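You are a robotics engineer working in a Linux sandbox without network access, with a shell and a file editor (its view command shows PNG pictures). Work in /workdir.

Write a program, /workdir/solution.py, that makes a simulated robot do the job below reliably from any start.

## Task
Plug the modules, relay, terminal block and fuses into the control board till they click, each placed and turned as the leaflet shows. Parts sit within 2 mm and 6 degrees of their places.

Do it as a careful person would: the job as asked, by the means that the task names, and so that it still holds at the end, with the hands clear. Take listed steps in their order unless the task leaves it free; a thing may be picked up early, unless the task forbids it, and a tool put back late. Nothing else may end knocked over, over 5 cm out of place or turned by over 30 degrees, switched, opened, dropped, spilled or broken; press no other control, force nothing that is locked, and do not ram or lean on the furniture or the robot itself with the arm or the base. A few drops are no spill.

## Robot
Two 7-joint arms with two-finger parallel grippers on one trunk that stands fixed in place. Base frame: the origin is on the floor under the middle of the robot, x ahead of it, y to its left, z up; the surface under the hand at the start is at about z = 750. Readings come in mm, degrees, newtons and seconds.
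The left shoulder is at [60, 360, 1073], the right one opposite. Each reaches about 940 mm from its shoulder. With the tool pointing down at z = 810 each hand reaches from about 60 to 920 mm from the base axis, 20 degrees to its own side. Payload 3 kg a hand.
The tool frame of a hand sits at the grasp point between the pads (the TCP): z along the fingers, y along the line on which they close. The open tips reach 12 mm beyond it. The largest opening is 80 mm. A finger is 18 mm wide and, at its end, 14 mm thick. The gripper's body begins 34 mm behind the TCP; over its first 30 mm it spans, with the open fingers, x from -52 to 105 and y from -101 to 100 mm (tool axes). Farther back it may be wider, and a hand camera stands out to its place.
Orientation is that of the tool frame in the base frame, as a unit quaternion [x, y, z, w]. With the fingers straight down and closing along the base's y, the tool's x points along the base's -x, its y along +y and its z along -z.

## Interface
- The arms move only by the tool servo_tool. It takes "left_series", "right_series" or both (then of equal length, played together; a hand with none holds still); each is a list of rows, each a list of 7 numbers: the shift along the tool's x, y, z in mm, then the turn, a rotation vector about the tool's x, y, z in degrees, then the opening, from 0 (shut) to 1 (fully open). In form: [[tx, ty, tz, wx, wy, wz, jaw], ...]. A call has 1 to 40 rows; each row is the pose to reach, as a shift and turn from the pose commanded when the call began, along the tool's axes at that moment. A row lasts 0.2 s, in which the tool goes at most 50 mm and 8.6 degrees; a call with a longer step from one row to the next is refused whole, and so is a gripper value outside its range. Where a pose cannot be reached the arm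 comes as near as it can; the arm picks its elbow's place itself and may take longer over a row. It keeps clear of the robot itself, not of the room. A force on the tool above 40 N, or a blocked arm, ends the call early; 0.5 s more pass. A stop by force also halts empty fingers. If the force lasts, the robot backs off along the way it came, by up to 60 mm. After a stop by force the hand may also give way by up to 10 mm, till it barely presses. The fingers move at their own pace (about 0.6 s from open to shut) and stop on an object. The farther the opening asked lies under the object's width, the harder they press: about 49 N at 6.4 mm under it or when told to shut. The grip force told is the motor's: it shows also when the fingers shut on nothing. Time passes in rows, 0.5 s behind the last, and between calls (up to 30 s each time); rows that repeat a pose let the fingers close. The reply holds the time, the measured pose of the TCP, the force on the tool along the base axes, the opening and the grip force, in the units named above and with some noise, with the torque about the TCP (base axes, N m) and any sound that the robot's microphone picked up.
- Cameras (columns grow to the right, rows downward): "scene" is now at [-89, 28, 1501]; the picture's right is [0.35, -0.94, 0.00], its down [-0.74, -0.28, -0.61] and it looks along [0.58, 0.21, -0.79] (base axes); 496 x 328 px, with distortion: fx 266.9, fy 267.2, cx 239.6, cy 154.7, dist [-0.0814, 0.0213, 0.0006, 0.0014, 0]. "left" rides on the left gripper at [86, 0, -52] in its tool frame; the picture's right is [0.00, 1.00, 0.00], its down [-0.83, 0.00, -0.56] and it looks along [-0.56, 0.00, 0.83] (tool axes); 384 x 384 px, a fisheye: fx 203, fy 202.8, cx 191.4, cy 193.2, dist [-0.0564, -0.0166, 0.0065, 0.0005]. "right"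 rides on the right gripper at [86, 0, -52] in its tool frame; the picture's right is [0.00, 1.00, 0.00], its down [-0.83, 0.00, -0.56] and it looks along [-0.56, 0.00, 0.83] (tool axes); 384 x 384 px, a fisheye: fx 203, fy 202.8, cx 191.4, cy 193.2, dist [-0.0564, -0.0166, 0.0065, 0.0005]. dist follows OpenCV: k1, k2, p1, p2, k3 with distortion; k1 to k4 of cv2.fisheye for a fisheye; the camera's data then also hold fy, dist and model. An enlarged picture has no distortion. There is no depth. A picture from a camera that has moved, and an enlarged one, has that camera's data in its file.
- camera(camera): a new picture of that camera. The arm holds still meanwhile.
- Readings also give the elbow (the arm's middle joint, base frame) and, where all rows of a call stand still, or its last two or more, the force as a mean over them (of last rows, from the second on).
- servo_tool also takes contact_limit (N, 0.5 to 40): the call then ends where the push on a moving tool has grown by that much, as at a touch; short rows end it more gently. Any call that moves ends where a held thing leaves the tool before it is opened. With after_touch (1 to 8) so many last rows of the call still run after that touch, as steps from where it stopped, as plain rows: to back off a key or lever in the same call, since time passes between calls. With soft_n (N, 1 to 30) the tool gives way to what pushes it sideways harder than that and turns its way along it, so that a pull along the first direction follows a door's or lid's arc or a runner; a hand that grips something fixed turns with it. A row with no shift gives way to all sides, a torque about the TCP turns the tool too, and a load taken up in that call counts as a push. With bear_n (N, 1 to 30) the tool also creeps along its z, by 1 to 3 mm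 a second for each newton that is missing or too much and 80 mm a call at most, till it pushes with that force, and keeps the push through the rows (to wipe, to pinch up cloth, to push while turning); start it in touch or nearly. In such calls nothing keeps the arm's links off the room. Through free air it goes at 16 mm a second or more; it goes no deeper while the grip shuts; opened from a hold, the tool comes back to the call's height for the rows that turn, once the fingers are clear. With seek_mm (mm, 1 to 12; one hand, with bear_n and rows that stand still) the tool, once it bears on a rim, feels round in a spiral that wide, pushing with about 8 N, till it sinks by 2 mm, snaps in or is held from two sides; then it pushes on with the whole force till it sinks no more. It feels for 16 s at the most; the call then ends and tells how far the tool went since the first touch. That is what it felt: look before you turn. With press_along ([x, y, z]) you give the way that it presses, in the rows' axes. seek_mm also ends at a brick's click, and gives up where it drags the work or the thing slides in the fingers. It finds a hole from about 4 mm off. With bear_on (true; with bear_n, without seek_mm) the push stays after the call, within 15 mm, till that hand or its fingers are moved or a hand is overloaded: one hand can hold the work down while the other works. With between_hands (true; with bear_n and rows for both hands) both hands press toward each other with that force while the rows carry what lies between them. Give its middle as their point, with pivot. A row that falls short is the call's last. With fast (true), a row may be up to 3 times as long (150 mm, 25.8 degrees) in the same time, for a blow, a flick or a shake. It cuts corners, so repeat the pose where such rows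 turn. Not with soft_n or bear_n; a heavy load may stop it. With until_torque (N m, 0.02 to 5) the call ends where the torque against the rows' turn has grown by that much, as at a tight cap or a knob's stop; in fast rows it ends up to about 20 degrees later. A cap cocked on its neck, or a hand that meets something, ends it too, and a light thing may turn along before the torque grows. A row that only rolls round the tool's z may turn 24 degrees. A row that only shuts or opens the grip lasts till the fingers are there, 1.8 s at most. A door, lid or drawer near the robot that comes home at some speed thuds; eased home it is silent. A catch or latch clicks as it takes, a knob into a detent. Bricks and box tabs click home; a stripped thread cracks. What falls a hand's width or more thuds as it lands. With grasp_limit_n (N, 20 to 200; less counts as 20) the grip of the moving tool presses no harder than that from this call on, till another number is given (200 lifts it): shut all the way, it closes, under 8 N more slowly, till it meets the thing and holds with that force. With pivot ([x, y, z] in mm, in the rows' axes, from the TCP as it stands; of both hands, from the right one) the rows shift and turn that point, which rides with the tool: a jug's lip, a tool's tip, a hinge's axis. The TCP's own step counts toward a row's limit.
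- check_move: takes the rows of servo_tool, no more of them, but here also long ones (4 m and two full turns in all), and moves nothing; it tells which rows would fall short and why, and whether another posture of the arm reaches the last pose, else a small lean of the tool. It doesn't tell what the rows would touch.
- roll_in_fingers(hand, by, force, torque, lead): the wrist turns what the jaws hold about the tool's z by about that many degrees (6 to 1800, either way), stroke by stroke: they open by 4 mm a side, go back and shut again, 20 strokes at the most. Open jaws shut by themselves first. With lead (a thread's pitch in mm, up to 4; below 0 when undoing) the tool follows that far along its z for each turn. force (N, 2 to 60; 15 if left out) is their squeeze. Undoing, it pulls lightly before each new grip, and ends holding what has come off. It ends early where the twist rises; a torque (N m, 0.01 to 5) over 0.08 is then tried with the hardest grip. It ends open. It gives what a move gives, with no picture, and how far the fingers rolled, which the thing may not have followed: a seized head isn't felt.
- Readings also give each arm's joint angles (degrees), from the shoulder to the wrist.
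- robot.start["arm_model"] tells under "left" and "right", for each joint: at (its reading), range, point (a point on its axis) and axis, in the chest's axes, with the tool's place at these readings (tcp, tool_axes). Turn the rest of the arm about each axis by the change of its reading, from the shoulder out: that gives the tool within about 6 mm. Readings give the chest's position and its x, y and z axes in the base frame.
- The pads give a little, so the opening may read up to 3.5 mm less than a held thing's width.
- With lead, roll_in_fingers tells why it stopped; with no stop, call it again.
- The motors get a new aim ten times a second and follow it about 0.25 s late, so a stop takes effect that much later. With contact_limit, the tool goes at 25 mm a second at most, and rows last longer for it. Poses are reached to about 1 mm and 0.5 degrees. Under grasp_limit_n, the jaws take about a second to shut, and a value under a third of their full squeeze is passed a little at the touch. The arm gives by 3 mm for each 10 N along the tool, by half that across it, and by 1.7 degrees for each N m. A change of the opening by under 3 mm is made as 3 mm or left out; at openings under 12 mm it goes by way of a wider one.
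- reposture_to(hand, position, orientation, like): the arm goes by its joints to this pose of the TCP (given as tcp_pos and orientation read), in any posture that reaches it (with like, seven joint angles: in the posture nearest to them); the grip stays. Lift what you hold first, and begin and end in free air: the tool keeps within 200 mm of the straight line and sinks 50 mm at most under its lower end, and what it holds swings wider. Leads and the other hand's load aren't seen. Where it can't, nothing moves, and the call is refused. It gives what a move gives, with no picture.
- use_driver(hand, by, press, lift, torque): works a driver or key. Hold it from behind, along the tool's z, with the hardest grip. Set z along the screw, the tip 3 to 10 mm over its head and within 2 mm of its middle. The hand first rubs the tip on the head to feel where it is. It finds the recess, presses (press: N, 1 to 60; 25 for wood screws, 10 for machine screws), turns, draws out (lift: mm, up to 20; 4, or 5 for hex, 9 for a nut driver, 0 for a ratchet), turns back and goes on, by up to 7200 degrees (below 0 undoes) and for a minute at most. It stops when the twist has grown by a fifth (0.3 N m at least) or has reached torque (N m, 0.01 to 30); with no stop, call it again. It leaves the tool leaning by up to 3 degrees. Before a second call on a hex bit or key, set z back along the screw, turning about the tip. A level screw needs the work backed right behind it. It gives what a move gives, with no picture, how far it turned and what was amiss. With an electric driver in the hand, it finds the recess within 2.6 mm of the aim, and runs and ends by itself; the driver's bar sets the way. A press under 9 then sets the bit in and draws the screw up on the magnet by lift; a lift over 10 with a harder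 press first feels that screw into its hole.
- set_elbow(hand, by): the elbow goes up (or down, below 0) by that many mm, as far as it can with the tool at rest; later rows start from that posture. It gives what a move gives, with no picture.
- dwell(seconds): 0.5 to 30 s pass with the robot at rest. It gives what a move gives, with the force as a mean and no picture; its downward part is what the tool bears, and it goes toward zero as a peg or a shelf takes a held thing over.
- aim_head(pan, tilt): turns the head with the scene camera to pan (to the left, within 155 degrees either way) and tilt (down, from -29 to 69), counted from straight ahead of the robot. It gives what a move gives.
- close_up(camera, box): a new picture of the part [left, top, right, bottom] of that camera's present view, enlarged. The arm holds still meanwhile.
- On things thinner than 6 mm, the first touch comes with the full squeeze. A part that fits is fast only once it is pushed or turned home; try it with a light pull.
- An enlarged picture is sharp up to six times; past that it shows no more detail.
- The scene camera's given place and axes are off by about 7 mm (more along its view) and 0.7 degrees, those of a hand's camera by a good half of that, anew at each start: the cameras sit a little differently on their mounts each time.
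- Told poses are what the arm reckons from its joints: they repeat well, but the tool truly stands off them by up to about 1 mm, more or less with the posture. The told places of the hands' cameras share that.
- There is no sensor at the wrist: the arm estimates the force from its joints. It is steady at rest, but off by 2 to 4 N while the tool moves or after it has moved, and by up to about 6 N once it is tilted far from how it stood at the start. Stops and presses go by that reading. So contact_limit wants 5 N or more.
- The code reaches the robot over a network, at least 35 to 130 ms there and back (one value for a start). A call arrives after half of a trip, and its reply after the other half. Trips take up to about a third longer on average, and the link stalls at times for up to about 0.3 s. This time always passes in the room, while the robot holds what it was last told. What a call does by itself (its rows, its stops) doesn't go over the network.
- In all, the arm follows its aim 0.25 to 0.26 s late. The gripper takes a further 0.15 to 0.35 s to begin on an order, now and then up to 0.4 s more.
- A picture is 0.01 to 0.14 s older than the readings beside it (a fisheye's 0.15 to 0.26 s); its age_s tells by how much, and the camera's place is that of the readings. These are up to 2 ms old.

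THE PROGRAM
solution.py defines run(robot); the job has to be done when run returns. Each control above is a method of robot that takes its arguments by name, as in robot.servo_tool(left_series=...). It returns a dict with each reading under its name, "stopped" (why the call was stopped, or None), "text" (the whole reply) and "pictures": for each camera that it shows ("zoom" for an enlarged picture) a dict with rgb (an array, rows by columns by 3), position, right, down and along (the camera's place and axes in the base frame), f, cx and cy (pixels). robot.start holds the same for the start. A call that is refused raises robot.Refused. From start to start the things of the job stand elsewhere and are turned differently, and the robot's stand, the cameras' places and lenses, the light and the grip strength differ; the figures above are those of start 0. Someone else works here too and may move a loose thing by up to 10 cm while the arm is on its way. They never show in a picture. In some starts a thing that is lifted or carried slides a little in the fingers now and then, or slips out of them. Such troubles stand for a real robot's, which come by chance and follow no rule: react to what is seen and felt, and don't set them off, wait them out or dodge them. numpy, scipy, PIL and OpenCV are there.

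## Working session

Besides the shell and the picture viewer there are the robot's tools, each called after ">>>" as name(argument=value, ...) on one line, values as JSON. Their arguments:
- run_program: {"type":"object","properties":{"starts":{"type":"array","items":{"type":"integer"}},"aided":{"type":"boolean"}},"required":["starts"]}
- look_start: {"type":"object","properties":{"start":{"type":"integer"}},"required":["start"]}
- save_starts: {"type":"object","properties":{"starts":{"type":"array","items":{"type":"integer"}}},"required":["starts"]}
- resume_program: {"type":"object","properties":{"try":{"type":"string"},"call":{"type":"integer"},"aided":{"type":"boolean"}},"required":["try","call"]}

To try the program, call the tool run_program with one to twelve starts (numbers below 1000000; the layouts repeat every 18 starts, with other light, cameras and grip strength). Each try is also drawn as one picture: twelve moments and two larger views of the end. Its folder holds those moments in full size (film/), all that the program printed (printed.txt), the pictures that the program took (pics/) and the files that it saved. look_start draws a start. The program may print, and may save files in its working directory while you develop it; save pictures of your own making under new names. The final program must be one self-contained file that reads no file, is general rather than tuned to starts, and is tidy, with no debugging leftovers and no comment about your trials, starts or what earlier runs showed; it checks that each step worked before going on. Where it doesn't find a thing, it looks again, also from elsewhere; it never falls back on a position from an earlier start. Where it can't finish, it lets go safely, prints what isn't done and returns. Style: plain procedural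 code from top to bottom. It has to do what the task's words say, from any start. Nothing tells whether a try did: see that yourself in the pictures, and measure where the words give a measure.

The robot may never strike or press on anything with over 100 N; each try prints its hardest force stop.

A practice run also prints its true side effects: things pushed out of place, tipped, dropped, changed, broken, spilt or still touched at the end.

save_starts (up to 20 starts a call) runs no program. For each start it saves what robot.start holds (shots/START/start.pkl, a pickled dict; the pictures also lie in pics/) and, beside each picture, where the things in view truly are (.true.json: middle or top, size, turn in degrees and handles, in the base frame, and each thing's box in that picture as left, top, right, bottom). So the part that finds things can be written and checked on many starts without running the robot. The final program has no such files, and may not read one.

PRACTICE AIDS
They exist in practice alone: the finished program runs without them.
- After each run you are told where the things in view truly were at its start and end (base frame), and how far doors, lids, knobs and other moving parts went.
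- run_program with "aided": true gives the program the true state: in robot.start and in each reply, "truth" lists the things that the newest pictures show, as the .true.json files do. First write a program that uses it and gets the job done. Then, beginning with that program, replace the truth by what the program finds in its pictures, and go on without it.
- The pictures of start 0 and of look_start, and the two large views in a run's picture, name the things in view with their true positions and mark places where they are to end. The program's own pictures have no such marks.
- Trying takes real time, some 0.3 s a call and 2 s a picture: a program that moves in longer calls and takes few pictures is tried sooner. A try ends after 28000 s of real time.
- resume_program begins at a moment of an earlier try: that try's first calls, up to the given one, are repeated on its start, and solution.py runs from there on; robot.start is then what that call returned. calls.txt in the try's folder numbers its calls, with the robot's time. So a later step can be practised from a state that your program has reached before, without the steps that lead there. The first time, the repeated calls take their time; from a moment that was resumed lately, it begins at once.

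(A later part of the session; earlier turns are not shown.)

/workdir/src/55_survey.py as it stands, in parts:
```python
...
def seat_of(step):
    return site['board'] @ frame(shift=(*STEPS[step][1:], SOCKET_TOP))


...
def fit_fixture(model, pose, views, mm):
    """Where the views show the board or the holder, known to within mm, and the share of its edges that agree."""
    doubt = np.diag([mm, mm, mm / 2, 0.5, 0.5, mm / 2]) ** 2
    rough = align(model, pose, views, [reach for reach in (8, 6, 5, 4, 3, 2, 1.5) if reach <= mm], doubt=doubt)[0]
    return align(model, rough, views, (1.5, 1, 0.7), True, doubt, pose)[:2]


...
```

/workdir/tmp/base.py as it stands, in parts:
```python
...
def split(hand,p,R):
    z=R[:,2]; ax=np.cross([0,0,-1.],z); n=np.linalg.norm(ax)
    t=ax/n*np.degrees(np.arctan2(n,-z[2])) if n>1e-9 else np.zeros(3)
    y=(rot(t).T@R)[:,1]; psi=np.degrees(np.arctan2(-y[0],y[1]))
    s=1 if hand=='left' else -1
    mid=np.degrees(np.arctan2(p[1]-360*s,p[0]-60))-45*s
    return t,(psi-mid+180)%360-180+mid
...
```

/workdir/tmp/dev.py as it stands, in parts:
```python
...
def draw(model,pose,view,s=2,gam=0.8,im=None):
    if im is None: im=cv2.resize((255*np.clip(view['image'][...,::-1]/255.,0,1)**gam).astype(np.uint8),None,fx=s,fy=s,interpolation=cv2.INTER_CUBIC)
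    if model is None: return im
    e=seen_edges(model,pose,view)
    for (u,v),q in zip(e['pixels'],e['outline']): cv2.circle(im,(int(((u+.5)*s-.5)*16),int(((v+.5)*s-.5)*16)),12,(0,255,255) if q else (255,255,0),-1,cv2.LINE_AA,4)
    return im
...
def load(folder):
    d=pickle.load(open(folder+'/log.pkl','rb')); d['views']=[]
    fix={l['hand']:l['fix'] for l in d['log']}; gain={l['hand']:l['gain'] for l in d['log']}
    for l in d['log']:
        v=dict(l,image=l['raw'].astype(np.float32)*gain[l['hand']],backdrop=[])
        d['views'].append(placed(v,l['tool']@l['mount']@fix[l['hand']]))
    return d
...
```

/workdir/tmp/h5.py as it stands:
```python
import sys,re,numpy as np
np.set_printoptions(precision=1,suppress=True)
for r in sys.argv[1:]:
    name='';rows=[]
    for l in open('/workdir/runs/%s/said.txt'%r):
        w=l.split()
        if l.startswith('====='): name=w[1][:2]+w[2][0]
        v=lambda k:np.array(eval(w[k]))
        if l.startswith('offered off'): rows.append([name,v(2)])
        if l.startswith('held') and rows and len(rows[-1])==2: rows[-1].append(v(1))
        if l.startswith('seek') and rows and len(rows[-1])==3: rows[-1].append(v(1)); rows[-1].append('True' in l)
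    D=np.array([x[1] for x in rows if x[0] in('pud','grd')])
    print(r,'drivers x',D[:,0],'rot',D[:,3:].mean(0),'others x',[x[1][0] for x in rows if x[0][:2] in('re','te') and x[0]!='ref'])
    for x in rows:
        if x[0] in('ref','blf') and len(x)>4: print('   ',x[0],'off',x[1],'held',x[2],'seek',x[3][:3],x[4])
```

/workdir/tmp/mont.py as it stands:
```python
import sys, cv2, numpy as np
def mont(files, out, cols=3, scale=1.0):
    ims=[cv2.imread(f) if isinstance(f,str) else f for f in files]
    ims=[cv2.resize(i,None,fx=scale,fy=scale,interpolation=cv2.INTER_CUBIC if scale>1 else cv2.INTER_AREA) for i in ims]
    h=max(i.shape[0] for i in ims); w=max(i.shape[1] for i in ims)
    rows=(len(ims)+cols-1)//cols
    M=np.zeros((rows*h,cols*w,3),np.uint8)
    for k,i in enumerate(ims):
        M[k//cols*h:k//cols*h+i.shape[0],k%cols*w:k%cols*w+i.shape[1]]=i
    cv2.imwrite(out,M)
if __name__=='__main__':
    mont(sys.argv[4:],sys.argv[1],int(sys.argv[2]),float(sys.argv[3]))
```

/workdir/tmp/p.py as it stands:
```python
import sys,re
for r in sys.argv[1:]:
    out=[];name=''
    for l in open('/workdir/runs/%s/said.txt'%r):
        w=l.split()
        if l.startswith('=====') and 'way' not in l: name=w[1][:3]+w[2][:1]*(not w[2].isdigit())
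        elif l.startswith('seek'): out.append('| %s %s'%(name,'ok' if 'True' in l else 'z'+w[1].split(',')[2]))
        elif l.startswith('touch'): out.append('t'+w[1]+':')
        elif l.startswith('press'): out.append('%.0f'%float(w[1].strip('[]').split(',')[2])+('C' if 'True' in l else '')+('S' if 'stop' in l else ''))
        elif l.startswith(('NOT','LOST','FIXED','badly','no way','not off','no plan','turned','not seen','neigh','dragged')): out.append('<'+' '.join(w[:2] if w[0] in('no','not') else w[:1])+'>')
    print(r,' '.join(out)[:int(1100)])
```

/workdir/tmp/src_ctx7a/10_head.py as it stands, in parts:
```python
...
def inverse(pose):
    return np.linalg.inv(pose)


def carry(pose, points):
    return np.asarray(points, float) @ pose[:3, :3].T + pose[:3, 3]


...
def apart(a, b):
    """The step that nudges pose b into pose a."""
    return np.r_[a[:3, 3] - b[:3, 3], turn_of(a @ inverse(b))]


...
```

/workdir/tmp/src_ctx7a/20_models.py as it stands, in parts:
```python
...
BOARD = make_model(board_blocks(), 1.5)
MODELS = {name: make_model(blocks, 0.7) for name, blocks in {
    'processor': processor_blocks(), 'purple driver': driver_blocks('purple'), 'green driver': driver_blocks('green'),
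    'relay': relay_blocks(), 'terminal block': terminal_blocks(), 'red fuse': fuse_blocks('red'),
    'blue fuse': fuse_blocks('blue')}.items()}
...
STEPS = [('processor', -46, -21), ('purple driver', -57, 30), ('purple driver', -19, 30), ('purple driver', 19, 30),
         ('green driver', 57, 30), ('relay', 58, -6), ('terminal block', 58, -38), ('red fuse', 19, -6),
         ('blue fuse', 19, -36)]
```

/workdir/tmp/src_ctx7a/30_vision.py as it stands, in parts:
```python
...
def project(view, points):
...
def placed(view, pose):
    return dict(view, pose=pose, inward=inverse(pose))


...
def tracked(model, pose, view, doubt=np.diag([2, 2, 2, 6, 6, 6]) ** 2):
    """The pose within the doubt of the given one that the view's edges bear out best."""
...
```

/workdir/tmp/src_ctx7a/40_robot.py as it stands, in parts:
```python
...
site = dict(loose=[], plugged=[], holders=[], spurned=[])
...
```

```bash
cd /workdir; python3 tmp/h5.py 023_start1 023_start11 023_start12 024_start4 024_start7 024_start10 024_start15 024_start2 025_start10 025_start14 025_start15 025_start2 025_start3 025_start5; python3 tmp/p.py 025_start10 025_start14 025_start15 025_start2 025_start3 025_start5
```

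```text
023_start1 drivers x [-0.9 -0.5 -0.6 -0.1] rot [ 0.1  1.3 -0.3] others x [np.float64(-0.0), np.float64(-0.4)]
    ref off [-0.   0.7 -0.1  0.7  1.5 -1. ] held [ 1.  -0.2 -1.3 -0.2 -0.3 -0.2] seek [ 0.4 -0.8  0.6] True
    blf off [  -0.6    1.     0.9   -3.6 -126.1 -127.7] held [ 0.3 -0.5 -0.5  1.2  2.  -0.4] seek [ 1.5 -1.1  0.6] True
023_start11 drivers x [1.3 1.5 1.5 1.7] rot [0.1 0.8 0.1] others x [np.float64(1.3), np.float64(1.0)]
    ref off [   1.3   -0.1   -1.3   -2.7 -126.6 -127.5] held [ 0.2 -0.2  0.3  0.4  1.8 -0.1] seek [ 0.5 -1.4  0.6] True
    blf off [ 0.7  1.1 -0.8  0.7  1.5 -1.4] held [ 0.1 -0.1  0.2  0.3  1.8  0. ] seek [-0.1 -1.8  0.5] True
023_start12 drivers x [-0.8 -1.3 -1.7 -1.9] rot [-0.2  0.2 -0.2] others x [np.float64(-1.0), np.float64(-1.3)]
    ref off [-1.5 -1.7  0.3  1.   1.3 -1.1] held [-0.2  0.1 -0.1 -0.3  1.9  0.1] seek [-0.2 -0.1  0.6] True
    blf off [-1.7 -2.2 -0.4  0.4  2.  -2.6] held [-2.7  0.1  1.3  0.1 -2.1  0.1] seek [ 0.2  1.9 -1.3] True
024_start4 drivers x [-0.4 -0.8 -1.  -0.3] rot [-1.4  0.1 -0.2] others x [np.float64(-0.0), np.float64(0.5)]
    ref off [-1.2 -1.  -0.6  0.4  1.8 -1.6] held [ 0.1 -0.3 -0.   1.4 -0.9 -0.1] seek [ 0.  -1.1  1. ] True
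    blf off [-0.9 -0.  -1.3 -2.4  1.5 -1.3] held [ 0.2 -0.2 -0.1  1.1  2.1 -0.1] seek [-0.1 -0.4  3.8] False
024_start7 drivers x [0.9 0.9 0.4] rot [-0.8  0.2 -0.3] others x [np.float64(0.8), np.float64(1.4)]
    ref off [-0.2 -0.7  0.2  0.6  1.1 -1.3] held [ 0.4 -0.1 -0.9  0.8 -0.7  0. ] seek [-0.3 -0.6  0.9] True
    blf off [-0.1 -0.6  0.2  0.7  1.5 -1.7] held [-0.3 -0.3 -0.1  1.7 -1.1 -0.2] seek [ 0.5 -0.3 -0. ] True
024_start10 drivers x [0.7] rot [-0.9  1.3 -0.3] others x []
024_start15 drivers x [0.1] rot [0.8 0.2 1.1] others x []
024_start2 drivers x [ 0.5  0.4  0.4 -0.1] rot [-0.2  0.   0.9] others x [np.float64(0.7), np.float64(0.9)]
    ref off [ 0.  -1.4  0.5  0.6  1.4 -1.7] held [ 0.  -0.2 -0.1  0.8 -0.6 -0.1] seek [ 0.1 -0.2  5.2] False
025_start10 drivers x [-0.5  0.7  0.4 -0.1] rot [-0.5  0.4  0.2] others x [np.float64(-0.5), np.float64(-0.6)]
    ref off [-1.1 -1.7 -0.8  0.7  2.  -1.8] held [-0.3 -0.1  0.3  0.  -0.8 -0.2] seek [ 1.4 -1.5  0.4] True
    blf off [-1.3 -1.7 -0.6  0.7  1.8 -1. ] held [-2.6 -0.2  1.8  0.  -1.7 -0.2] seek [0.7 1.3 0.7] False
025_start14 drivers x [-0.3  0.7  0.4 -0.3] rot [-1.1 -0.  -0.5] others x [np.float64(0.4), np.float64(0.5)]
    ref off [  0.2  -0.6   0.7   3.6 125.9 127.9] held [-0.2  0.4 -0.2 -0.7  2.   0.4] seek [-0.9  0.2  4.3] False
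    blf off [  0.    0.5  -1.2   3.8 130.1 123.5] held [-0.2  0.3 -0.4 -0.2  1.8  0.3] seek [-0.1  0.6  5. ] False
    blf off [-0.2 -0.3  0.1  0.7  1.7 -1.8] held [ 0.5  0.2  1.3 -0.1  2.4  0.2] seek [-0.1  1.4  2.4] False
025_start15 drivers x [ 0.1 -0.1  0.4  0.2] rot [-0.1  0.1  0.3] others x [np.float64(0.2), np.float64(0.5)]
    ref off [-0.6 -0.9 -0.   0.5  1.7 -1.4] held [-0.2 -0.4  0.2  1.5  1.9 -0.3] seek [ 0.1 -0.7  0.5] True
    blf off [-1.3 -1.  -0.9  0.   1.6 -1. ] held [-2.9 -0.1  1.6 -0.1 -1.8 -0.2] seek [-0.2  2.5 -1.2] True
025_start2 drivers x [0.2 0.9 0.3 0.4] rot [-0.2 -0.3  0.6] others x [np.float64(0.5), np.float64(0.6)]
    ref off [-0.  -1.1  0.5  1.1  1.9 -2.1] held [-0.  -0.3  0.1  1.1  1.8 -0.1] seek [ 1.5 -0.   4.6] False
025_start3 drivers x [-0.   0.1  0.4  1. ] rot [-0.3  0.4  0.2] others x [np.float64(1.2), np.float64(-0.7)]
    ref off [-0.6 -0.6 -1.1  0.1  1.2 -1.3] held [ 0.6 -0.1  0.2  0.1  2.8 -0.1] seek [-0.1 -1.8  0.9] True
    blf off [ 0.2 -1.   0.7 -0.2  1.2 -1.3] held [ 1.6 -0.  -1.1 -0.4 -4.1 -0.1] seek [ 0.1 -1.7  2. ] True
025_start5 drivers x [-0.   0.3  0.1 -0.1] rot [-0.9  0.2 -0.3] others x [np.float64(0.2), np.float64(0.6)]
    ref off [-3.5  1.7  1.9  0.5  3.3 -3.7] held [-2.9 -0.4  2.4  1.4 -1.2 -0.1] seek [ 0.2 -3.8  2. ] False
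    ref off [-0.9 -0.2 -0.2  0.2  1.8 -2.4] held [-0.5  0.2  0.3 -1.1  1.3 -0. ] seek [ 0.4 -0.9  1.7] True
    blf off [-0.7 -0.7  0.9  0.4  2.8 -2.1] held [-0.1  0.   0.  -0.3  0.1 -0. ] seek [ 1.1 -1.2  1.4] True
025_start10 | pro ok | purd ok | purd ok | purd ok <no plan> | gred ok | rel ok | terb ok <turned> | redf ok | bluf z0.7 t2.9: 8 12 19 22 26C
025_start14 | pro ok | purd ok | purd ok <no plan> | purd ok <LOST> | gred z3.6 t4.1: 7 10 16 21 25 23C | rel z4. t5.9: 5 9 15 18 20 21C | terb ok <turned> | redf z4.3 t5.3: 7 11 16 20 20C <turned> | bluf z5. <NOT> <turned> | bluf z2.4 t4.4: 7 10 16 20 24 31 8S t4.2: 6 10 17 21 27 31 5S t3.8: 7 11 17 22 28 30 6S <NOT> t3.4: 4 8 14 19 25 29 -1S t3.1: 6 9 15 20 25 29 36 5S t2.8: 7 11 17 22 28 32 6S <NOT> <LOST> t2.3: 14 18 24 29 36 3CS
025_start15 | pro ok | purd ok | purd ok | purd ok | gred ok | rel ok | terb ok | redf ok | bluf ok
025_start2 | pro ok <no plan> | purd z3.5 t4.1: 8 12 16 22 25 28 9CS | purd z2.7 t3.4: 7 10 15 18 24 22C | purd z3. t3.8: 7 10 15 21 24 23C | gred z2.8 t3.6: 6 10 15 18 22 26 25C | rel ok | terb ok | redf z4.6 t5.5: 6 10 15 18 20 24 25 28 30 32 8S <NOT> <not seen> <not seen> <no plan> <no plan>
025_start3 | pro ok <no plan> | purd ok | purd ok | purd ok | gred ok | rel z4.1 t5.1: 8 12 19 22 29 25C | terb ok <turned> | redf ok <turned> | bluf ok
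025_start5 | pro z-0.6 | pro z0.2 <NOT> <NOT> | pro z0.3 | pro z-0.4 <NOT> <NOT> | pro z0.2 <NOT> <NOT> | pro z-0.2 | pro z-0.1 <NOT> <NOT> | pro z-0. <NOT> <NOT> | pro ok | purd ok | purd ok | purd ok | gred ok | rel ok | terb ok <no plan> | redf z2. | redf z0.3 <badly> | redf ok <turned> | bluf ok
```

```bash
cd /workdir; cat tmp/v1.py tmp/s.py; python3 tmp/v1.py runs/025_start2 | grep -i fuse | head -60
```

```text
exec(open('/workdir/tmp/dev.py').read())
d=load(sys.argv[1]); V=d['views']
if len(sys.argv)==2:
    last=None
    for i,v in enumerate(V):
        if v['tag']!=last: print('\n',v['tag'],end=': '); last=v['tag']
        if 'dist' not in v and v['gap']<70: print('%d%s%.0f'%(i,v['hand'][0],v['gap']),end=' ')
else:
    ims=[]
    for i in map(int,sys.argv[2:]):
        im=draw(None,None,V[i],1); cv2.putText(im,str(i),(5,20),0,.6,(0,255,255)); ims.append(im)
    mont(ims,'/workdir/tmp/a.png',4)
import sys,re
# s.py RUN [pattern] [from step] [to step]
pat=re.compile(sys.argv[2] if len(sys.argv)>2 else '.')
step=None;out=[]
for l in open('/workdir/runs/%s/said.txt'%sys.argv[1]):
    l=l.rstrip()
    if l.startswith('====='): step=l; 
    if len(sys.argv)>3 and not re.search(sys.argv[3],step or ''): continue
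    if l.startswith('=====') or pat.search(l):
        l=re.sub(r'stopped in row \d+ \(\w+ hand\): ','',l); l=l.replace('it sank and bears again, or is','sank').replace('the force on the tool passed it','FORCE').replace(' False','').replace(' None','').replace('.,',',').replace('.]',']').replace('-0,','0,')
        print(l[:125])
 7 red fuse: 156l28 157l28 158r28 159r28 160l16 161l16 162l4 163l4 164l4 165l12 166l0 167l15 170l15 171l15 172l15 173l15 174l15 175l15 176l15 177l15 178l15 179l15 184l15 185l15 186l15 187l15 188l15 189l15 190l15 191l15 192l15 193l15 194l15 195l15 196l15 197l15 198l15 199l15 206l15 207l15 208l15 209l15 210l15 211l15 212l15 213l15 214l15 215l15 216l15 217l15 218l15 219l15 220l15 221l15 222l15 223l15 224l15 225l15 226l15 227l15 228l15 229l15 230l15 231l15 232l15 233l15 234l15 235l15 238l15 239l15 240l15 241l15 242l15 243l15 244l15 245l15 250l15 251l15 252l15 253l15 254l15 255l15 256l15 257l15 258l15 259l15 260l15 261l15 262l15 263l15 264l15 265l15 266l15 267l15 268l15 269l15 276l15 277l15 278l15 279l15 280l15 281l15 282l15 283l15 284l15 285l15 286l15 287l15 288l15 289l15 290l15 291l15 292l15 293l15 294l15 295l15 296l15 297l15 298l15 299l15 300l15 301l15 302l15 303l15 304l15 305l15 308l15 309l15 310l15 311l15 312l15 313l15 318l15 319l15 320l15 321l15 322l15 323l15 324l15 325l15 326l15 327l15 328l15 329l15 330l15 331l15 332l15 333l15 340l15 341l15 342l15 343l15 344l15 345l15 346l15 347l15 348l15 349l15 350l15 351l15 352l15 353l15 354l15 355l15 356l15 357l15 358l15 359l15 360l15 361l15 362l15 363l15 364l0 367l0 368l0 369l0 370l0 371l0 372l0 373l0 374l0 375l0 376l0 377l0 378l0 381l0 382l0 383l0 384l0 385l0 386l0 387l0 388l0 389l0 390l0 393l0 394l0 395l0 396l0 397l0 398l0 399l0 400l0 401l0 404l0 405l0 406l0 407l0 408l0 409l0 410l0 411l0 414l0 415l0 416l0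 417l0 418l0 419l0 424l0 425l0 426l0 427l0 428l0 429l0 430l0 431l0 432l0 433l0 434l0 435l0 436l0 437l0 438l0 439l0 440l0 441l0 442l0 443l0 450l0 451l0 452l0 453l0 454l0 455l0 456l0 457l0 458l0 459l0 460l0 461l0 462l0 463l0 464l0 465l0 466l0 467l0 468l0 469l0 470l0 471l0 472l0 473l0 474l0 475l0 476l0 477l0 478l0 479l0 
```

```bash
cd /workdir; python3 tmp/v1.py runs/025_start2 160 161 162 163 164 165 166 167
```

```text
(no output)
```

View /workdir/tmp/a.png

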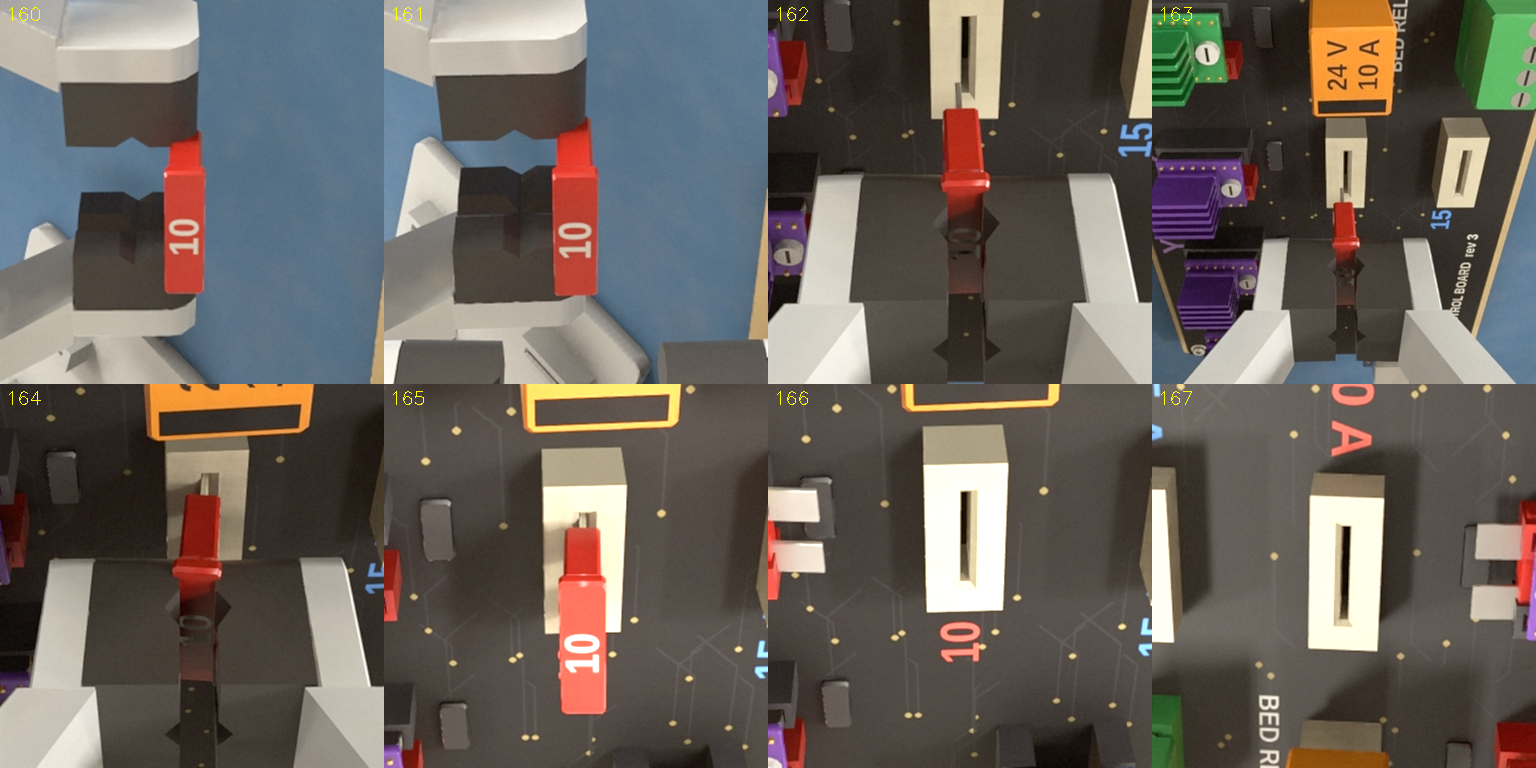

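```bash
cd /workdir; python3 - <<'E'
import pickle,re
d=pickle.load(open('runs/025_start2/log.pkl','rb')); T=d['txt']
idx=[i for i,t in enumerate(T) if t[0]=='7 red fuse' and 'seek_mm' in t[2]]
i=idx[0]
print(T[i][3])
for u in T[i-3:i+22]:
    g=lambda k:([l.split(': ',1)[1] for l in u[3].split('\n') if l.startswith(k)]+[''])[0].replace(' ','')
    print(u[2],g('left_tcp'),g('left_orient'),g('left_wrist'),g('left_ft'),g('left_finger'),g('heard'))
E
```

```text
clock: 920.8
left_tcp_pos: [693.3, 260.0, 801.9]
left_orientation: [-0.706, 0.707, 0.028, 0.0]
left_wrist_force: [-5.7, -1.8, 2.5]
left_mean force: [-2.35, -0.53, 7.76]
left_ft_torque: [0.05, 0.18, 0.16]
left_finger_gap: 4.1
left_gripper_force: 37.8
left_joint angles: [12.0, 39.1, -2.9, 103.3, -0.1, 40.2, 99.8]
left_elbow: [318.1, 309.2, 1266.1]
right_tcp_pos: [399.8, -300.5, 1112.8]
right_orientation: [0.001, 1.0, -0.001, -0.001]
right_wrist_force: [-0.5, -0.1, -0.2]
right_mean force: [-0.47, -0.21, -0.67]
right_ft_torque: [0.08, -0.07, 0.15]
right_finger_gap: 29.6
right_gripper_force: 0.0
right_joint angles: [9.3, -38.4, 0.6, 148.1, 0.3, 70.4, 9.7]
right_elbow: [-69.8, -379.9, 1372.0]
left joints allow a turn about the tool's z of: [340.0, -50.0]
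the left tool went since the first touch: [2.5, -0.2, -1.8]
chest position: [-0.1, -0.2, 1073.1]
chest axes: [[1.0, 0.0, 0.0002], [0.0, 1.0, 0.0], [-0.0002, 0.0, 1.0]]
head pan, tilt: [10.5, 46.0]
stops so far: 1, the hardest at 40 N
stopped in row 3 (left hand): it sank and bears again, or is held from two sides; the commanded pose is now the measured one
{'grasp_limit_n': 200} [691.7,260.9,816.0] [-0.706,0.708,-0.001,-0.002] [-0.4,-0.2,-1.9] [-0.1,0.1,0.12] 4.1 
{} [692.0,260.4,808.9] [-0.706,0.708,0.014,0.003] [-0.8,-0.2,-1.4] [0.13,0.0,0.23] 4.1 
{} [691.0,260.1,805.5] [0.707,-0.707,-0.018,-0.006] [-1.4,-0.1,-0.6] [0.15,0.0,0.24] 4.1 
{'bear_n': 30, 'seek_mm': 3} [693.3,260.0,801.9] [-0.706,0.707,0.028,0.0] [-5.7,-1.8,2.5] [0.05,0.18,0.16] 4.1 
{} [694.5,259.8,800.9] [-0.706,0.707,0.028,0.0] [-0.7,-1.6,-0.4] [0.15,0.06,0.27] 12.1 
{} [693.8,259.8,835.1] [-0.706,0.707,0.027,0.001] [-0.2,-1.0,-2.1] [0.09,0.14,0.04] 12.1 
{} [693.8,259.9,835.0] [-0.706,0.707,0.027,0.001] [-0.1,-1.0,-2.1] [0.08,0.13,0.06] 0.0 
{'contact_limit': 9} [691.9,259.1,810.8] [-0.707,0.707,0.028,0.001] [-0.6,-1.7,-1.8] [0.21,0.14,0.31] 0.0 
{'contact_limit': 7} [692.8,258.9,807.8] [-0.706,0.707,0.027,0.001] [-1.0,-1.2,-0.3] [0.24,0.05,0.18] 0.0 
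{'contact_limit': 8} [692.2,258.8,807.7] [-0.706,0.707,0.027,0.003] [-0.1,-1.5,-0.2] [0.3,0.18,0.16] 0.0 
{} [693.0,258.8,807.7] [-0.706,0.707,0.026,0.004] [-0.5,-1.1,4.4] [0.31,0.19,0.14] 0.0 
{} [693.5,258.8,807.6] [-0.706,0.707,0.025,0.005] [-0.5,-0.5,7.7] [0.36,0.21,0.12] 0.0 
{} [694.1,258.8,807.5] [-0.706,0.707,0.024,0.007] [-0.1,0.3,12.7] [0.37,0.2,0.17] 0.0 
{} [695.3,258.9,807.1] [-0.706,0.707,0.023,0.007] [0.6,-0.9,15.5] [0.4,0.03,0.15] 0.0 
{} [696.2,259.0,806.9] [-0.706,0.707,0.023,0.009] [0.9,0.2,18.0] [0.44,0.01,0.14] 0.0 
{} [698.5,259.2,806.5] [0.707,-0.707,-0.022,-0.011] [2.9,1.1,22.0] [0.34,-0.06,0.21] 0.0 
{} [700.3,259.2,805.7] [-0.706,0.707,0.019,0.012] [7.4,1.2,23.3] [0.14,-0.11,0.1] 0.0 
{} [702.2,259.2,804.6] [-0.707,0.707,0.017,0.009] [9.0,1.1,25.6] [0.12,-0.24,0.21] 0.0 
{} [704.2,259.4,803.5] [0.707,-0.707,-0.014,-0.008] [9.9,-0.6,28.2] [-0.19,-0.23,0.32] 0.0 
{} [706.2,259.4,802.3] [0.707,-0.707,-0.013,-0.008] [11.7,0.0,30.0] [-0.17,-0.25,0.29] 0.0 
{} [698.6,259.2,790.6] [-0.707,0.707,0.026,-0.001] [-1.6,-0.3,5.6] [0.2,0.1,0.33] 0.0 
{} [693.3,259.9,833.1] [-0.706,0.707,0.027,-0.001] [-0.8,0.7,-2.3] [-0.02,0.08,0.05] 0.0 
{} [693.5,260.3,858.0] [-0.706,0.707,0.027,-0.001] [-0.8,0.4,-1.6] [0.05,0.11,0.0] 0.0 
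{'hand': 'left', 'position': [696.2477239633985, 255.55032242170842, 869.2953950371233], 'like': [10.078857711976708, 32.70615433513514, 0.0, 102.22300774541226, -4.873390743749083, 48.92468735778597, -75.58939330734827], 'orientation': [0.7001606596048202, 0.7125217489921242, 0.007969640344083314, -0.04499214139973093]} [696.1,256.0,869.7] [0.7,0.713,0.009,-0.045] [0.2,0.1,-0.4] [0.01,0.12,0.06] 0.0 
{} [696.1,255.9,869.7] [0.699,0.713,0.009,-0.045] [0.2,0.0,-0.3] [0.0,0.14,0.09] 15.0 
```

```bash
cd /workdir; python3 - <<'E'
import pickle,re
for r in ['025_start10','025_start14','025_start15','025_start3','025_start5','024_start2','024_start4']:
    d=pickle.load(open('runs/%s/log.pkl'%r,'rb')); T=d['txt']
    for i,t in enumerate(T):
        if 'fuse' in (t[0] or '') and 'seek_mm' in t[2]:
            g=lambda u,k:([l.split(': ',1)[1] for l in u[3].split('\n') if l.startswith(k)]+[''])[0].replace(' ','')
            st=[l for l in t[3].split('\n') if l.startswith('stopped')]
            print(r,t[0],'dt %.1f'%(float(g(t,'clock'))-float(g(T[i-1],'clock'))),g(T[i-1],'left_tcp'),g(t,'left_tcp'),g(t,'left_wrist'),g(t,'left_ft'),g(t,'the left tool went'),g(t,'heard'),st[0][30:90] if st else '')
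E
```

```text
025_start10 7 red fuse dt 9.7 [640.1,361.1,804.8] [641.9,359.2,797.5] [-3.6,-3.1,2.3] [0.26,0.2,0.04] [1.4,-1.7,-5.9] snap it sank and bears again, or is held from two sides; the comm
025_start10 8 blue fuse dt 7.8 [610.3,360.7,806.1] [610.7,361.5,798.9] [1.3,0.2,-1.2] [0.18,0.16,0.01] [0.3,1.2,-3.3]  it sank and bears again, or is held from two sides; the comm
025_start14 7 red fuse dt 8.4 [642.0,309.3,804.3] [641.2,309.8,801.1] [-0.7,-1.4,1.3] [0.05,-0.13,0.06] [-0.7,0.6,-1.1]  it sank and bears again, or is held from two sides; the comm
025_start14 8 blue fuse dt 7.4 [612.4,308.8,804.1] [612.4,309.3,801.8] [0.0,0.2,0.0] [-0.14,-0.03,0.08] [0.0,0.5,-0.6]  it sank and bears again, or is held from two sides; the comm
025_start14 8 blue fuse dt 13.0 [611.8,309.8,805.3] [611.6,311.9,800.6] [-1.0,-0.5,0.6] [-0.08,-0.06,0.12] [-0.4,2.3,-3.5]  it sank and bears again, or is held from two sides; the comm
025_start15 7 red fuse dt 8.8 [441.1,409.4,805.3] [442.1,409.0,797.7] [-1.9,-0.8,-0.3] [0.01,-0.14,-0.03] [1.1,0.1,-5.2] snap it sank and bears again, or is held from two sides; the comm
025_start15 8 blue fuse dt 5.5 [410.9,407.6,806.2] [411.4,410.6,797.2] [-0.1,-0.5,-0.4] [-0.03,-0.06,-0.07] [-0.1,2.8,-6.5] snap it sank and bears again, or is held from two sides; the comm
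025_start3 7 red fuse dt 7.7 [590.6,412.7,804.1] [590.2,411.1,797.4] [-1.9,-0.1,4.6] [-0.09,-0.24,0.15] [-0.4,-1.4,-5.3] snap it sank and bears again, or is held from two sides; the comm
025_start3 8 blue fuse dt 6.1 [561.2,414.7,803.9] [561.1,413.1,797.5] [-2.4,-1.9,0.9] [-0.08,-0.1,0.09] [-0.1,-1.6,-6.2] snap it sank and bears again, or is held from two sides; the comm
025_start5 7 red fuse dt 17.8 [641.0,259.0,806.7] [640.6,254.6,801.1] [-0.5,-1.2,0.1] [-0.02,-0.02,0.05] [-0.8,-4.1,-5.4]  it sank and bears again, or is held from two sides; the comm
025_start5 7 red fuse dt 17.4 [639.8,256.0,809.8] [639.4,253.2,801.8] [6.2,1.3,9.7] [0.08,-0.07,0.1] [-0.5,-3.0,-1.6]  
025_start5 7 red fuse dt 14.1 [641.2,259.8,805.0] [641.2,258.4,798.6] [-1.0,-1.8,0.3] [0.15,0.17,-0.02] [-0.1,-1.4,-4.6] snap it sank and bears again, or is held from two sides; the comm
025_start5 8 blue fuse dt 9.7 [610.7,260.1,804.3] [611.9,258.3,798.0] [-1.7,-0.1,0.8] [0.0,-0.21,0.03] [1.1,-1.8,-6.2] snap it sank and bears again, or is held from two sides; the comm
024_start2 7 red fuse dt 8.1 [691.2,261.1,804.4] [691.7,261.4,801.4] [0.2,-3.1,-2.8] [0.26,-0.01,0.15] [0.3,0.2,-1.2]  it sank and bears again, or is held from two sides; the comm
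024_start4 7 red fuse dt 9.3 [540.8,311.2,804.5] [540.7,309.6,798.0] [-1.1,-1.8,0.0] [0.02,0.09,0.18] [-0.2,-2.0,-4.7] snap it sank and bears again, or is held from two sides; the comm
024_start4 8 blue fuse dt 7.1 [510.7,309.2,804.3] [510.5,309.5,800.2] [-1.5,-2.3,-1.6] [0.07,-0.06,0.11] [-0.4,0.4,-2.5]  it sank and bears again, or is held from two sides; the comm
```

```bash
cd /workdir; cat > tmp/f1.py <<'E'
exec(open('/workdir/tmp/dev.py').read())
import json
ims=[]
for r in ['025_start15','025_start3']:
    d=load('runs/'+r); V=d['views']; site.update(d['site'])
    for k,tag in((7,'7 red'),(8,'8 blue')):
        I=[i for i,v in enumerate(V) if (v['tag'] or '').startswith(tag)]
        print(r,tag,[(i,V[i]['hand'][0],round(V[i]['gap'])) for i in I])
        v=V[I[-1]]
        board,a=fit_fixture(BOARD,site['board'],[v],3)
        seat=board@inverse(site['board'])@seat_of(k)
        m=MODELS[STEPS[k][0]]
        f=tracked(m,seat,v); print(a,apart(f,seat))
        im=draw(m,seat,v,4); c=(project(v,carry(seat,(0,0,6)))*4).astype(int)
        ims.append(im[max(c[1]-520,0):c[1]+480,c[0]-190:c[0]+190])
mont(ims,'/workdir/tmp/a.png',4)
E
python3 tmp/f1.py; cat src/55_survey.py | head -60; grep -n "def fit_fixture" -A16 src/*.py
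```

```text
025_start15 7 red [(110, 'r', 32), (111, 'r', 29), (112, 'r', 27), (113, 'r', 27), (114, 'l', 15), (115, 'l', 15), (116, 'l', 4), (117, 'l', 4), (118, 'l', 12)]
0.967032967032967 [ 0.13 -0.23  0.09 -1.56  1.72  0.05]
025_start15 8 blue [(119, 'r', 27), (120, 'r', 32), (121, 'l', 12), (122, 'l', 12), (123, 'l', 12), (124, 'l', 12), (125, 'l', 12), (126, 'l', 12), (127, 'l', 12), (128, 'l', 12), (129, 'r', 32), (130, 'r', 32), (131, 'r', 27), (132, 'r', 27), (133, 'l', 15), (134, 'l', 15), (135, 'l', 4), (136, 'l', 4), (137, 'l', 12)]
0.9878787878787879 [-0.07  0.2  -0.58 -2.07  0.32  0.26]
025_start3 7 red [(117, 'r', 28), (118, 'r', 28), (119, 'l', 16), (120, 'l', 16), (121, 'l', 4), (122, 'l', 4), (123, 'l', 12)]
0.8804347826086957 [-0.11  0.42 -0.19  1.96 -1.78  0.69]
025_start3 8 blue [(124, 'l', 32), (125, 'l', 29), (126, 'r', 30), (127, 'r', 30), (128, 'l', 15), (129, 'l', 15), (130, 'l', 4), (131, 'l', 4), (132, 'l', 12)]
0.9937888198757764 [-0.02  0.37 -0.28 -3.28  0.48  0.87]
CREDIBLE = 0.5
STATIONS = [(-70, -45, 180), (120, -45, 180), (60, 10, 200, 90), (-20, 10, 200, -90), (-130, 20, 170), (60, 30, 170)]


def station(x, y, z, heading=0, lean=0):
    """A pose for looking down from that place over the mat, but not too near the robot."""
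    point = carry(site['mat'], (x, y, z))
    return downward(heading, (max(point[0], 400), *point[1:]), (0, lean, 0))


def bodies(parts):
    return [(part['model'], part['pose']) for part in parts]


def middle_of(part):
    return carry(part['pose'], part['model']['middle'])


def seat_of(step):
    return site['board'] @ frame(shift=(*STEPS[step][1:], SOCKET_TOP))


def seat_for(part):
    """The pose in which the part is to end: in the first empty socket for its kind."""
    return seat_of([name for name, _, _ in STEPS].index(part['name'], len(site['plugged'])))


def fit_fixture(model, pose, views, mm):
    """Where the views show the board or the holder, known to within mm, and the share of its edges that agree."""
    doubt = np.diag([mm, mm, mm / 2, 0.5, 0.5, mm / 2]) ** 2
    rough = align(model, pose, views, [reach for reach in (8, 6, 5, 4, 3, 2, 1.5) if reach <= mm], doubt=doubt)[0]
    return align(model, rough, views, (1.5, 1, 0.7), True, doubt, pose)[:2]


def board_seen():
    """Where the left hand's camera sees the board from here, or None."""
    view = dressed(look('left', site['board'][:3, 3], 110), bodies(site['plugged']))
    pose, agreed = fit_fixture(BOARD, site['board'], [view], 10)
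    return pose if agreed > 0.5 else None


def moved(view, shift):
    return dict(placed(view, shift @ view['pose']), screens=[(shift @ pose, *box) for pose, *box in view['screens']])


def find_holder(view):
    heading, middle = int(turn_of(site['mat'])[2]), carry(site['mat'], (120, 0, 0))
    pose, cost = flat_search(HOLDER, view, middle[2] + 5, middle, 280, 3, range(heading - 45, heading + 45, 3))
    pose = fit_fixture(HOLDER, nudged(pose, -5 * np.eye(6)[2]), [view], 5)[0]
    site['holders'] = [frame((0, 0, turn_of(pose)[2]), (*pose[:2, 3], middle[2]))] if cost < 1.5 else []


def spots_in(view):
    """The places on the table where the view shows a part's colour, each with its strength and stuff."""
    places = floor_grid(site['mat'] @ frame(shift=(0, 0, 8)), np.arange(-280, 340, 2.0), np.arange(-220, 200, 2.0))
    patch = patch_of(dict(view, backdrop=fixtures() + bodies(site['plugged'])), places, 2.0)
    back, _, front, _ = (carry(inverse(border), places)[..., 1] for border in site['borders'])
    usable = (patch['screened'].reshape(back.shape) > 1000) & (back < -4) & (front < 16)
    least = np.where((np.abs(carry(inverse(site['mat']), places)[..., :2]) < (90, 70)).all(-1), 1.0, 0.5)
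    spots = []
src/55_survey.py:28:def fit_fixture(model, pose, views, mm):
src/55_survey.py-29-    """Where the views show the board or the holder, known to within mm, and the share of its edges that agree."""
src/55_survey.py-30-    doubt = np.diag([mm, mm, mm / 2, 0.5, 0.5, mm / 2]) ** 2
src/55_survey.py-31-    rough = align(model, pose, views, [reach for reach in (8, 6, 5, 4, 3, 2, 1.5) if reach <= mm], doubt=doubt)[0]
src/55_survey.py-32-    return align(model, rough, views, (1.5, 1, 0.7), True, doubt, pose)[:2]
src/55_survey.py-33-
src/55_survey.py-34-
src/55_survey.py-35-def board_seen():
src/55_survey.py-36-    """Where the left hand's camera sees the board from here, or None."""
src/55_survey.py-37-    view = dressed(look('left', site['board'][:3, 3], 110), bodies(site['plugged']))
src/55_survey.py-38-    pose, agreed = fit_fixture(BOARD, site['board'], [view], 10)
src/55_survey.py-39-    return pose if agreed > 0.5 else None
src/55_survey.py-40-
src/55_survey.py-41-
src/55_survey.py-42-def moved(view, shift):
src/55_survey.py-43-    return dict(placed(view, shift @ view['pose']), screens=[(shift @ pose, *box) for pose, *box in view['screens']])
src/55_survey.py-44-
```

View /workdir/tmp/a.png

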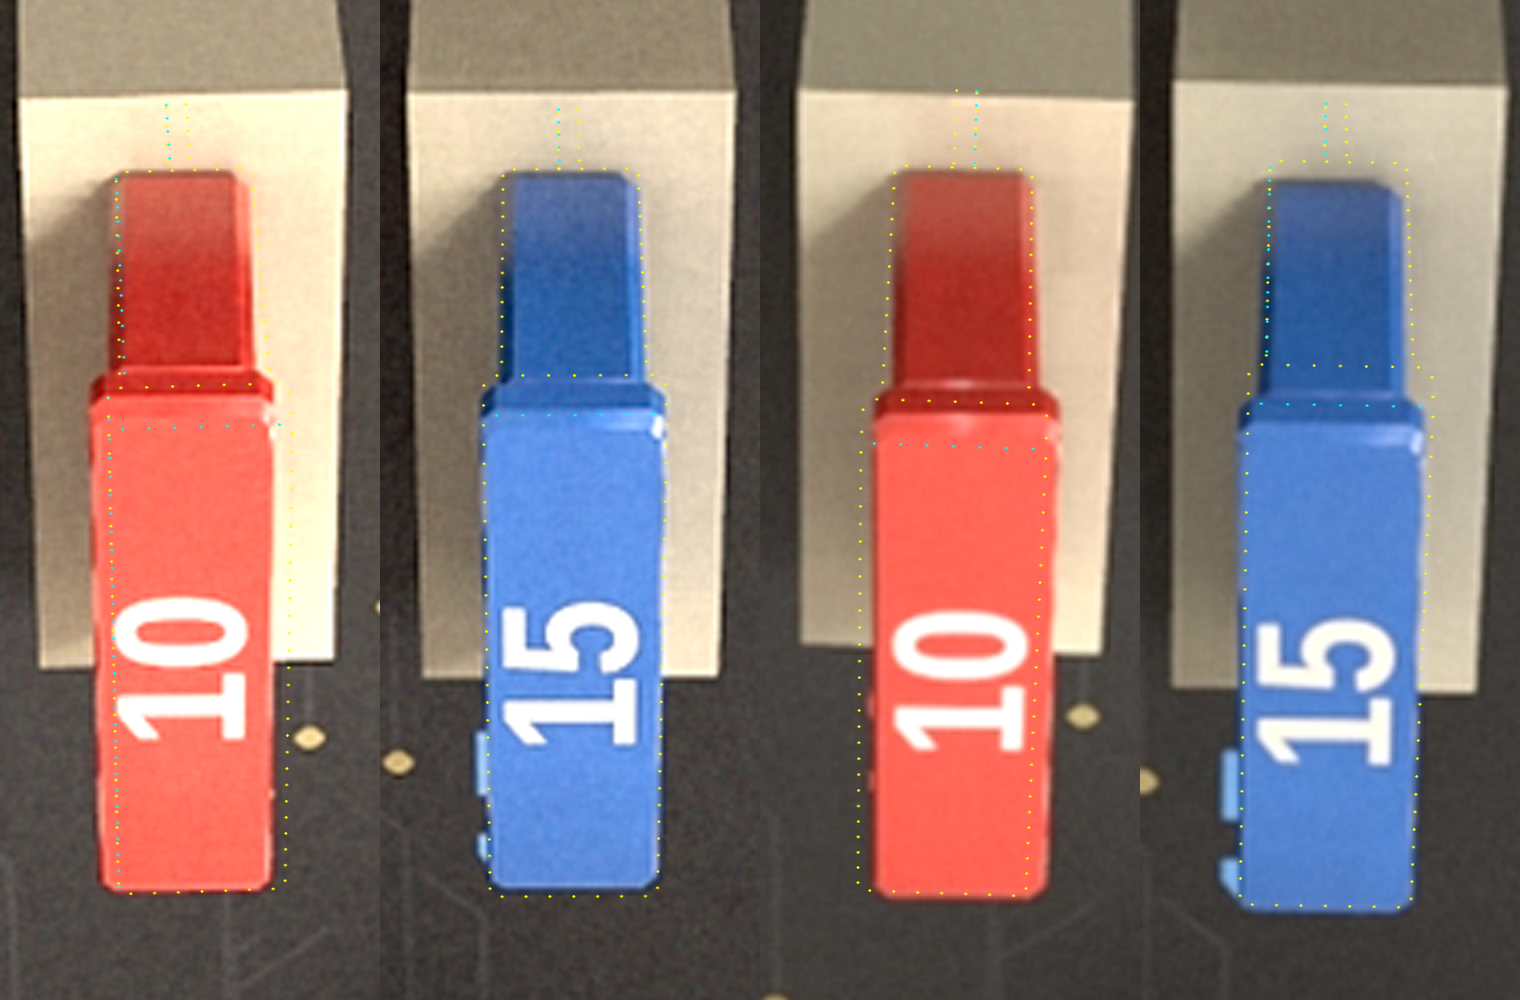

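```bash
cd /workdir; python3 - <<'E'
import glob,numpy as np
np.set_printoptions(precision=1,suppress=True)
for f in sorted(glob.glob('runs/02[345]_*/said.txt')):
    name='';last=''
    for l in open(f):
        w=l.split()
        if l.startswith('====='): name=w[1]+' '+w[2]
        if l.startswith('held'):
            v=np.array(eval(w[1]))
            if np.abs(v[:3]).max()>1.1 or np.abs(v[3:]).max()>3.2: print(f[5:16],name[:10],v,w[2:],'after',last)
        last=w[0] if w[0] in('seek','offered','gap') else last
E
```

```text
023_start1/ red fuse [ 1.  -0.2 -1.3 -0.2 -0.3 -0.2] ['a0.68', '4'] after offered
023_start1/ red fuse [ 1.2 -0.7  1.   0.7 -3.4 -0.8] ['a0.47', '0'] after gap
023_start11 processor  [ 0.   0.   1.4 -0.3 -0.1 -0.2] ['a0.49', '0'] after gap
023_start11 terminal b [ 0.2  0.1  1.4 -0.1  0.  -0. ] ['a0.63', '0'] after offered
023_start12 purple dri [-0.7  0.   1.4 -0.1  0.6 -0.1] ['a0.72', '0'] after offered
023_start12 blue fuse [-2.7  0.1  1.3  0.1 -2.1  0.1] ['a0.64', '2'] after offered
024_start2/ red fuse [-2.   0.4  1.7 -1.2  0.5  0.5] ['a0.65', '3'] after seek
024_start4/ processor  [-1.2  0.   2.8 -0.3 -2.7 -0.1] ['a0.50', '0'] after gap
024_start4/ purple dri [ 0.3  0.   2.6 -0.  -0.6 -0.1] ['a0.69', '0'] after offered
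024_start4/ green driv [-0.   0.1  1.6  0.1 -0.4  0.1] ['a0.68', '0'] after offered
024_start7/ relay 494 [-1.   0.1 -0.1 -0.6 -4.1 -0.1] ['a0.66', '0'] after seek
025_start10 blue fuse [-2.6 -0.2  1.8  0.  -1.7 -0.2] ['a0.53', '2'] after offered
025_start14 processor  [-1.2  0.1  0.6 -0.4 -0.   0.3] ['a0.50', '0'] after gap
025_start14 blue fuse [ 0.5  0.2  1.3 -0.1  2.4  0.2] ['a0.59', '0'] after offered
025_start15 blue fuse [-2.9 -0.1  1.6 -0.1 -1.8 -0.2] ['a0.55', '2'] after offered
025_start3/ green driv [ 0.5 -0.   1.2 -0.3  0.3 -0. ] ['a0.63', '0'] after offered
025_start3/ blue fuse [ 1.6 -0.  -1.1 -0.4 -4.1 -0.1] ['a0.65', '4'] after offered
025_start5/ red fuse [-2.9 -0.4  2.4  1.4 -1.2 -0.1] ['a0.48', '2'] after offered
025_start5/ red fuse [-1.3  0.4  2.  -1.3  2.   0. ] ['a0.33', '3'] after seek
```

```bash
cd /workdir; cat > tmp/f2.py <<'E'
exec(open('/workdir/tmp/dev.py').read())
# collect fuse handover views (left cam, right holds ~18) and the in-hand views that follow
out=[]
for f in sorted(glob.glob('runs/02[345]_*/said.txt')):
    r=f.split('/')[1]; d=load('runs/'+r); V=d['views']
    offs=[];name='';fo=[]
    for l in open(f):
        w=l.split()
        if l.startswith('====='): name=w[1]+' '+w[2]
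        if l.startswith('offered off') and 'fuse' not in name: offs.append(eval(w[2])[0])
    for i,v in enumerate(V):
        if 'fuse' in (v['tag'] or '') and v['hand']=='left' and 'dist' not in v and 3<v['gap']<5.5 and 12<V[i-1]['gap']<17 and V[i-1]['hand']=='left':
            R=V[i-1]['screens'][1][0]
            if np.linalg.norm(R[:3,3]-V[i-1]['tool'][:3,3])<70:
                out.append(dict(run=r,name=v['tag'][2:],far=V[i-2],near=V[i-1],hand=v,board=V[i+1],offset=np.mean(offs),mat=d['site']['mat']))
print(len(out)); pickle.dump(out,open('tmp/fuses.pkl','wb'))
E
python3 tmp/f2.py
```

```text
bash:  7154 Killed                     python3 tmp/f2.py
```

```bash
cd /workdir; cat > tmp/f2.py <<'E'
exec(open('/workdir/tmp/dev.py').read())
# collect fuse handover views (left cam, right holds ~18) and the in-hand views that follow
r=sys.argv[1]; out=[]
d=pickle.load(open('runs/%s/log.pkl'%r,'rb')); V=d['log']
def mk(l): return placed(dict(l,image=None,backdrop=[]),l['tool']@l['mount']@l['fix'])
offs=[];name=''
for l in open('runs/%s/said.txt'%r):
    w=l.split()
    if l.startswith('====='): name=w[1]+' '+w[2]
    if l.startswith('offered off') and 'fuse' not in name: offs.append(eval(w[2])[0])
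for i,v in enumerate(V):
    if 'fuse' in (v['tag'] or '') and v['hand']=='left' and 'dist' not in v and 3<v['gap']<5.5 and 12<V[i-1]['gap']<17 and V[i-1]['hand']=='left':
        R=V[i-1]['screens'][1][0]
        if np.linalg.norm(R[:3,3]-V[i-1]['tool'][:3,3])<70:
            out.append(dict(run=r,name=v['tag'][2:],far=mk(V[i-2]),near=mk(V[i-1]),hand=mk(v),board=mk(V[i+1]),offset=np.mean(offs),mat=d['site']['mat']))
os.makedirs('tmp/fu',exist_ok=True)
print(r,len(out),end='; '); pickle.dump(out,open('tmp/fu/%s.pkl'%r,'wb'))
E
for f in runs/02[345]_*; do python3 tmp/f2.py $(basename $f); done
```

```text
023_start1 2; 023_start11 2; 023_start12 2; 023_start7 0; 024_start10 0; 024_start14 0; 024_start15 0; 024_start2 1; 024_start4 2; 024_start7 2; 025_start10 2; 025_start14 3; 025_start15 2; 025_start2 1; 025_start3 2; 025_start5 3; 
```

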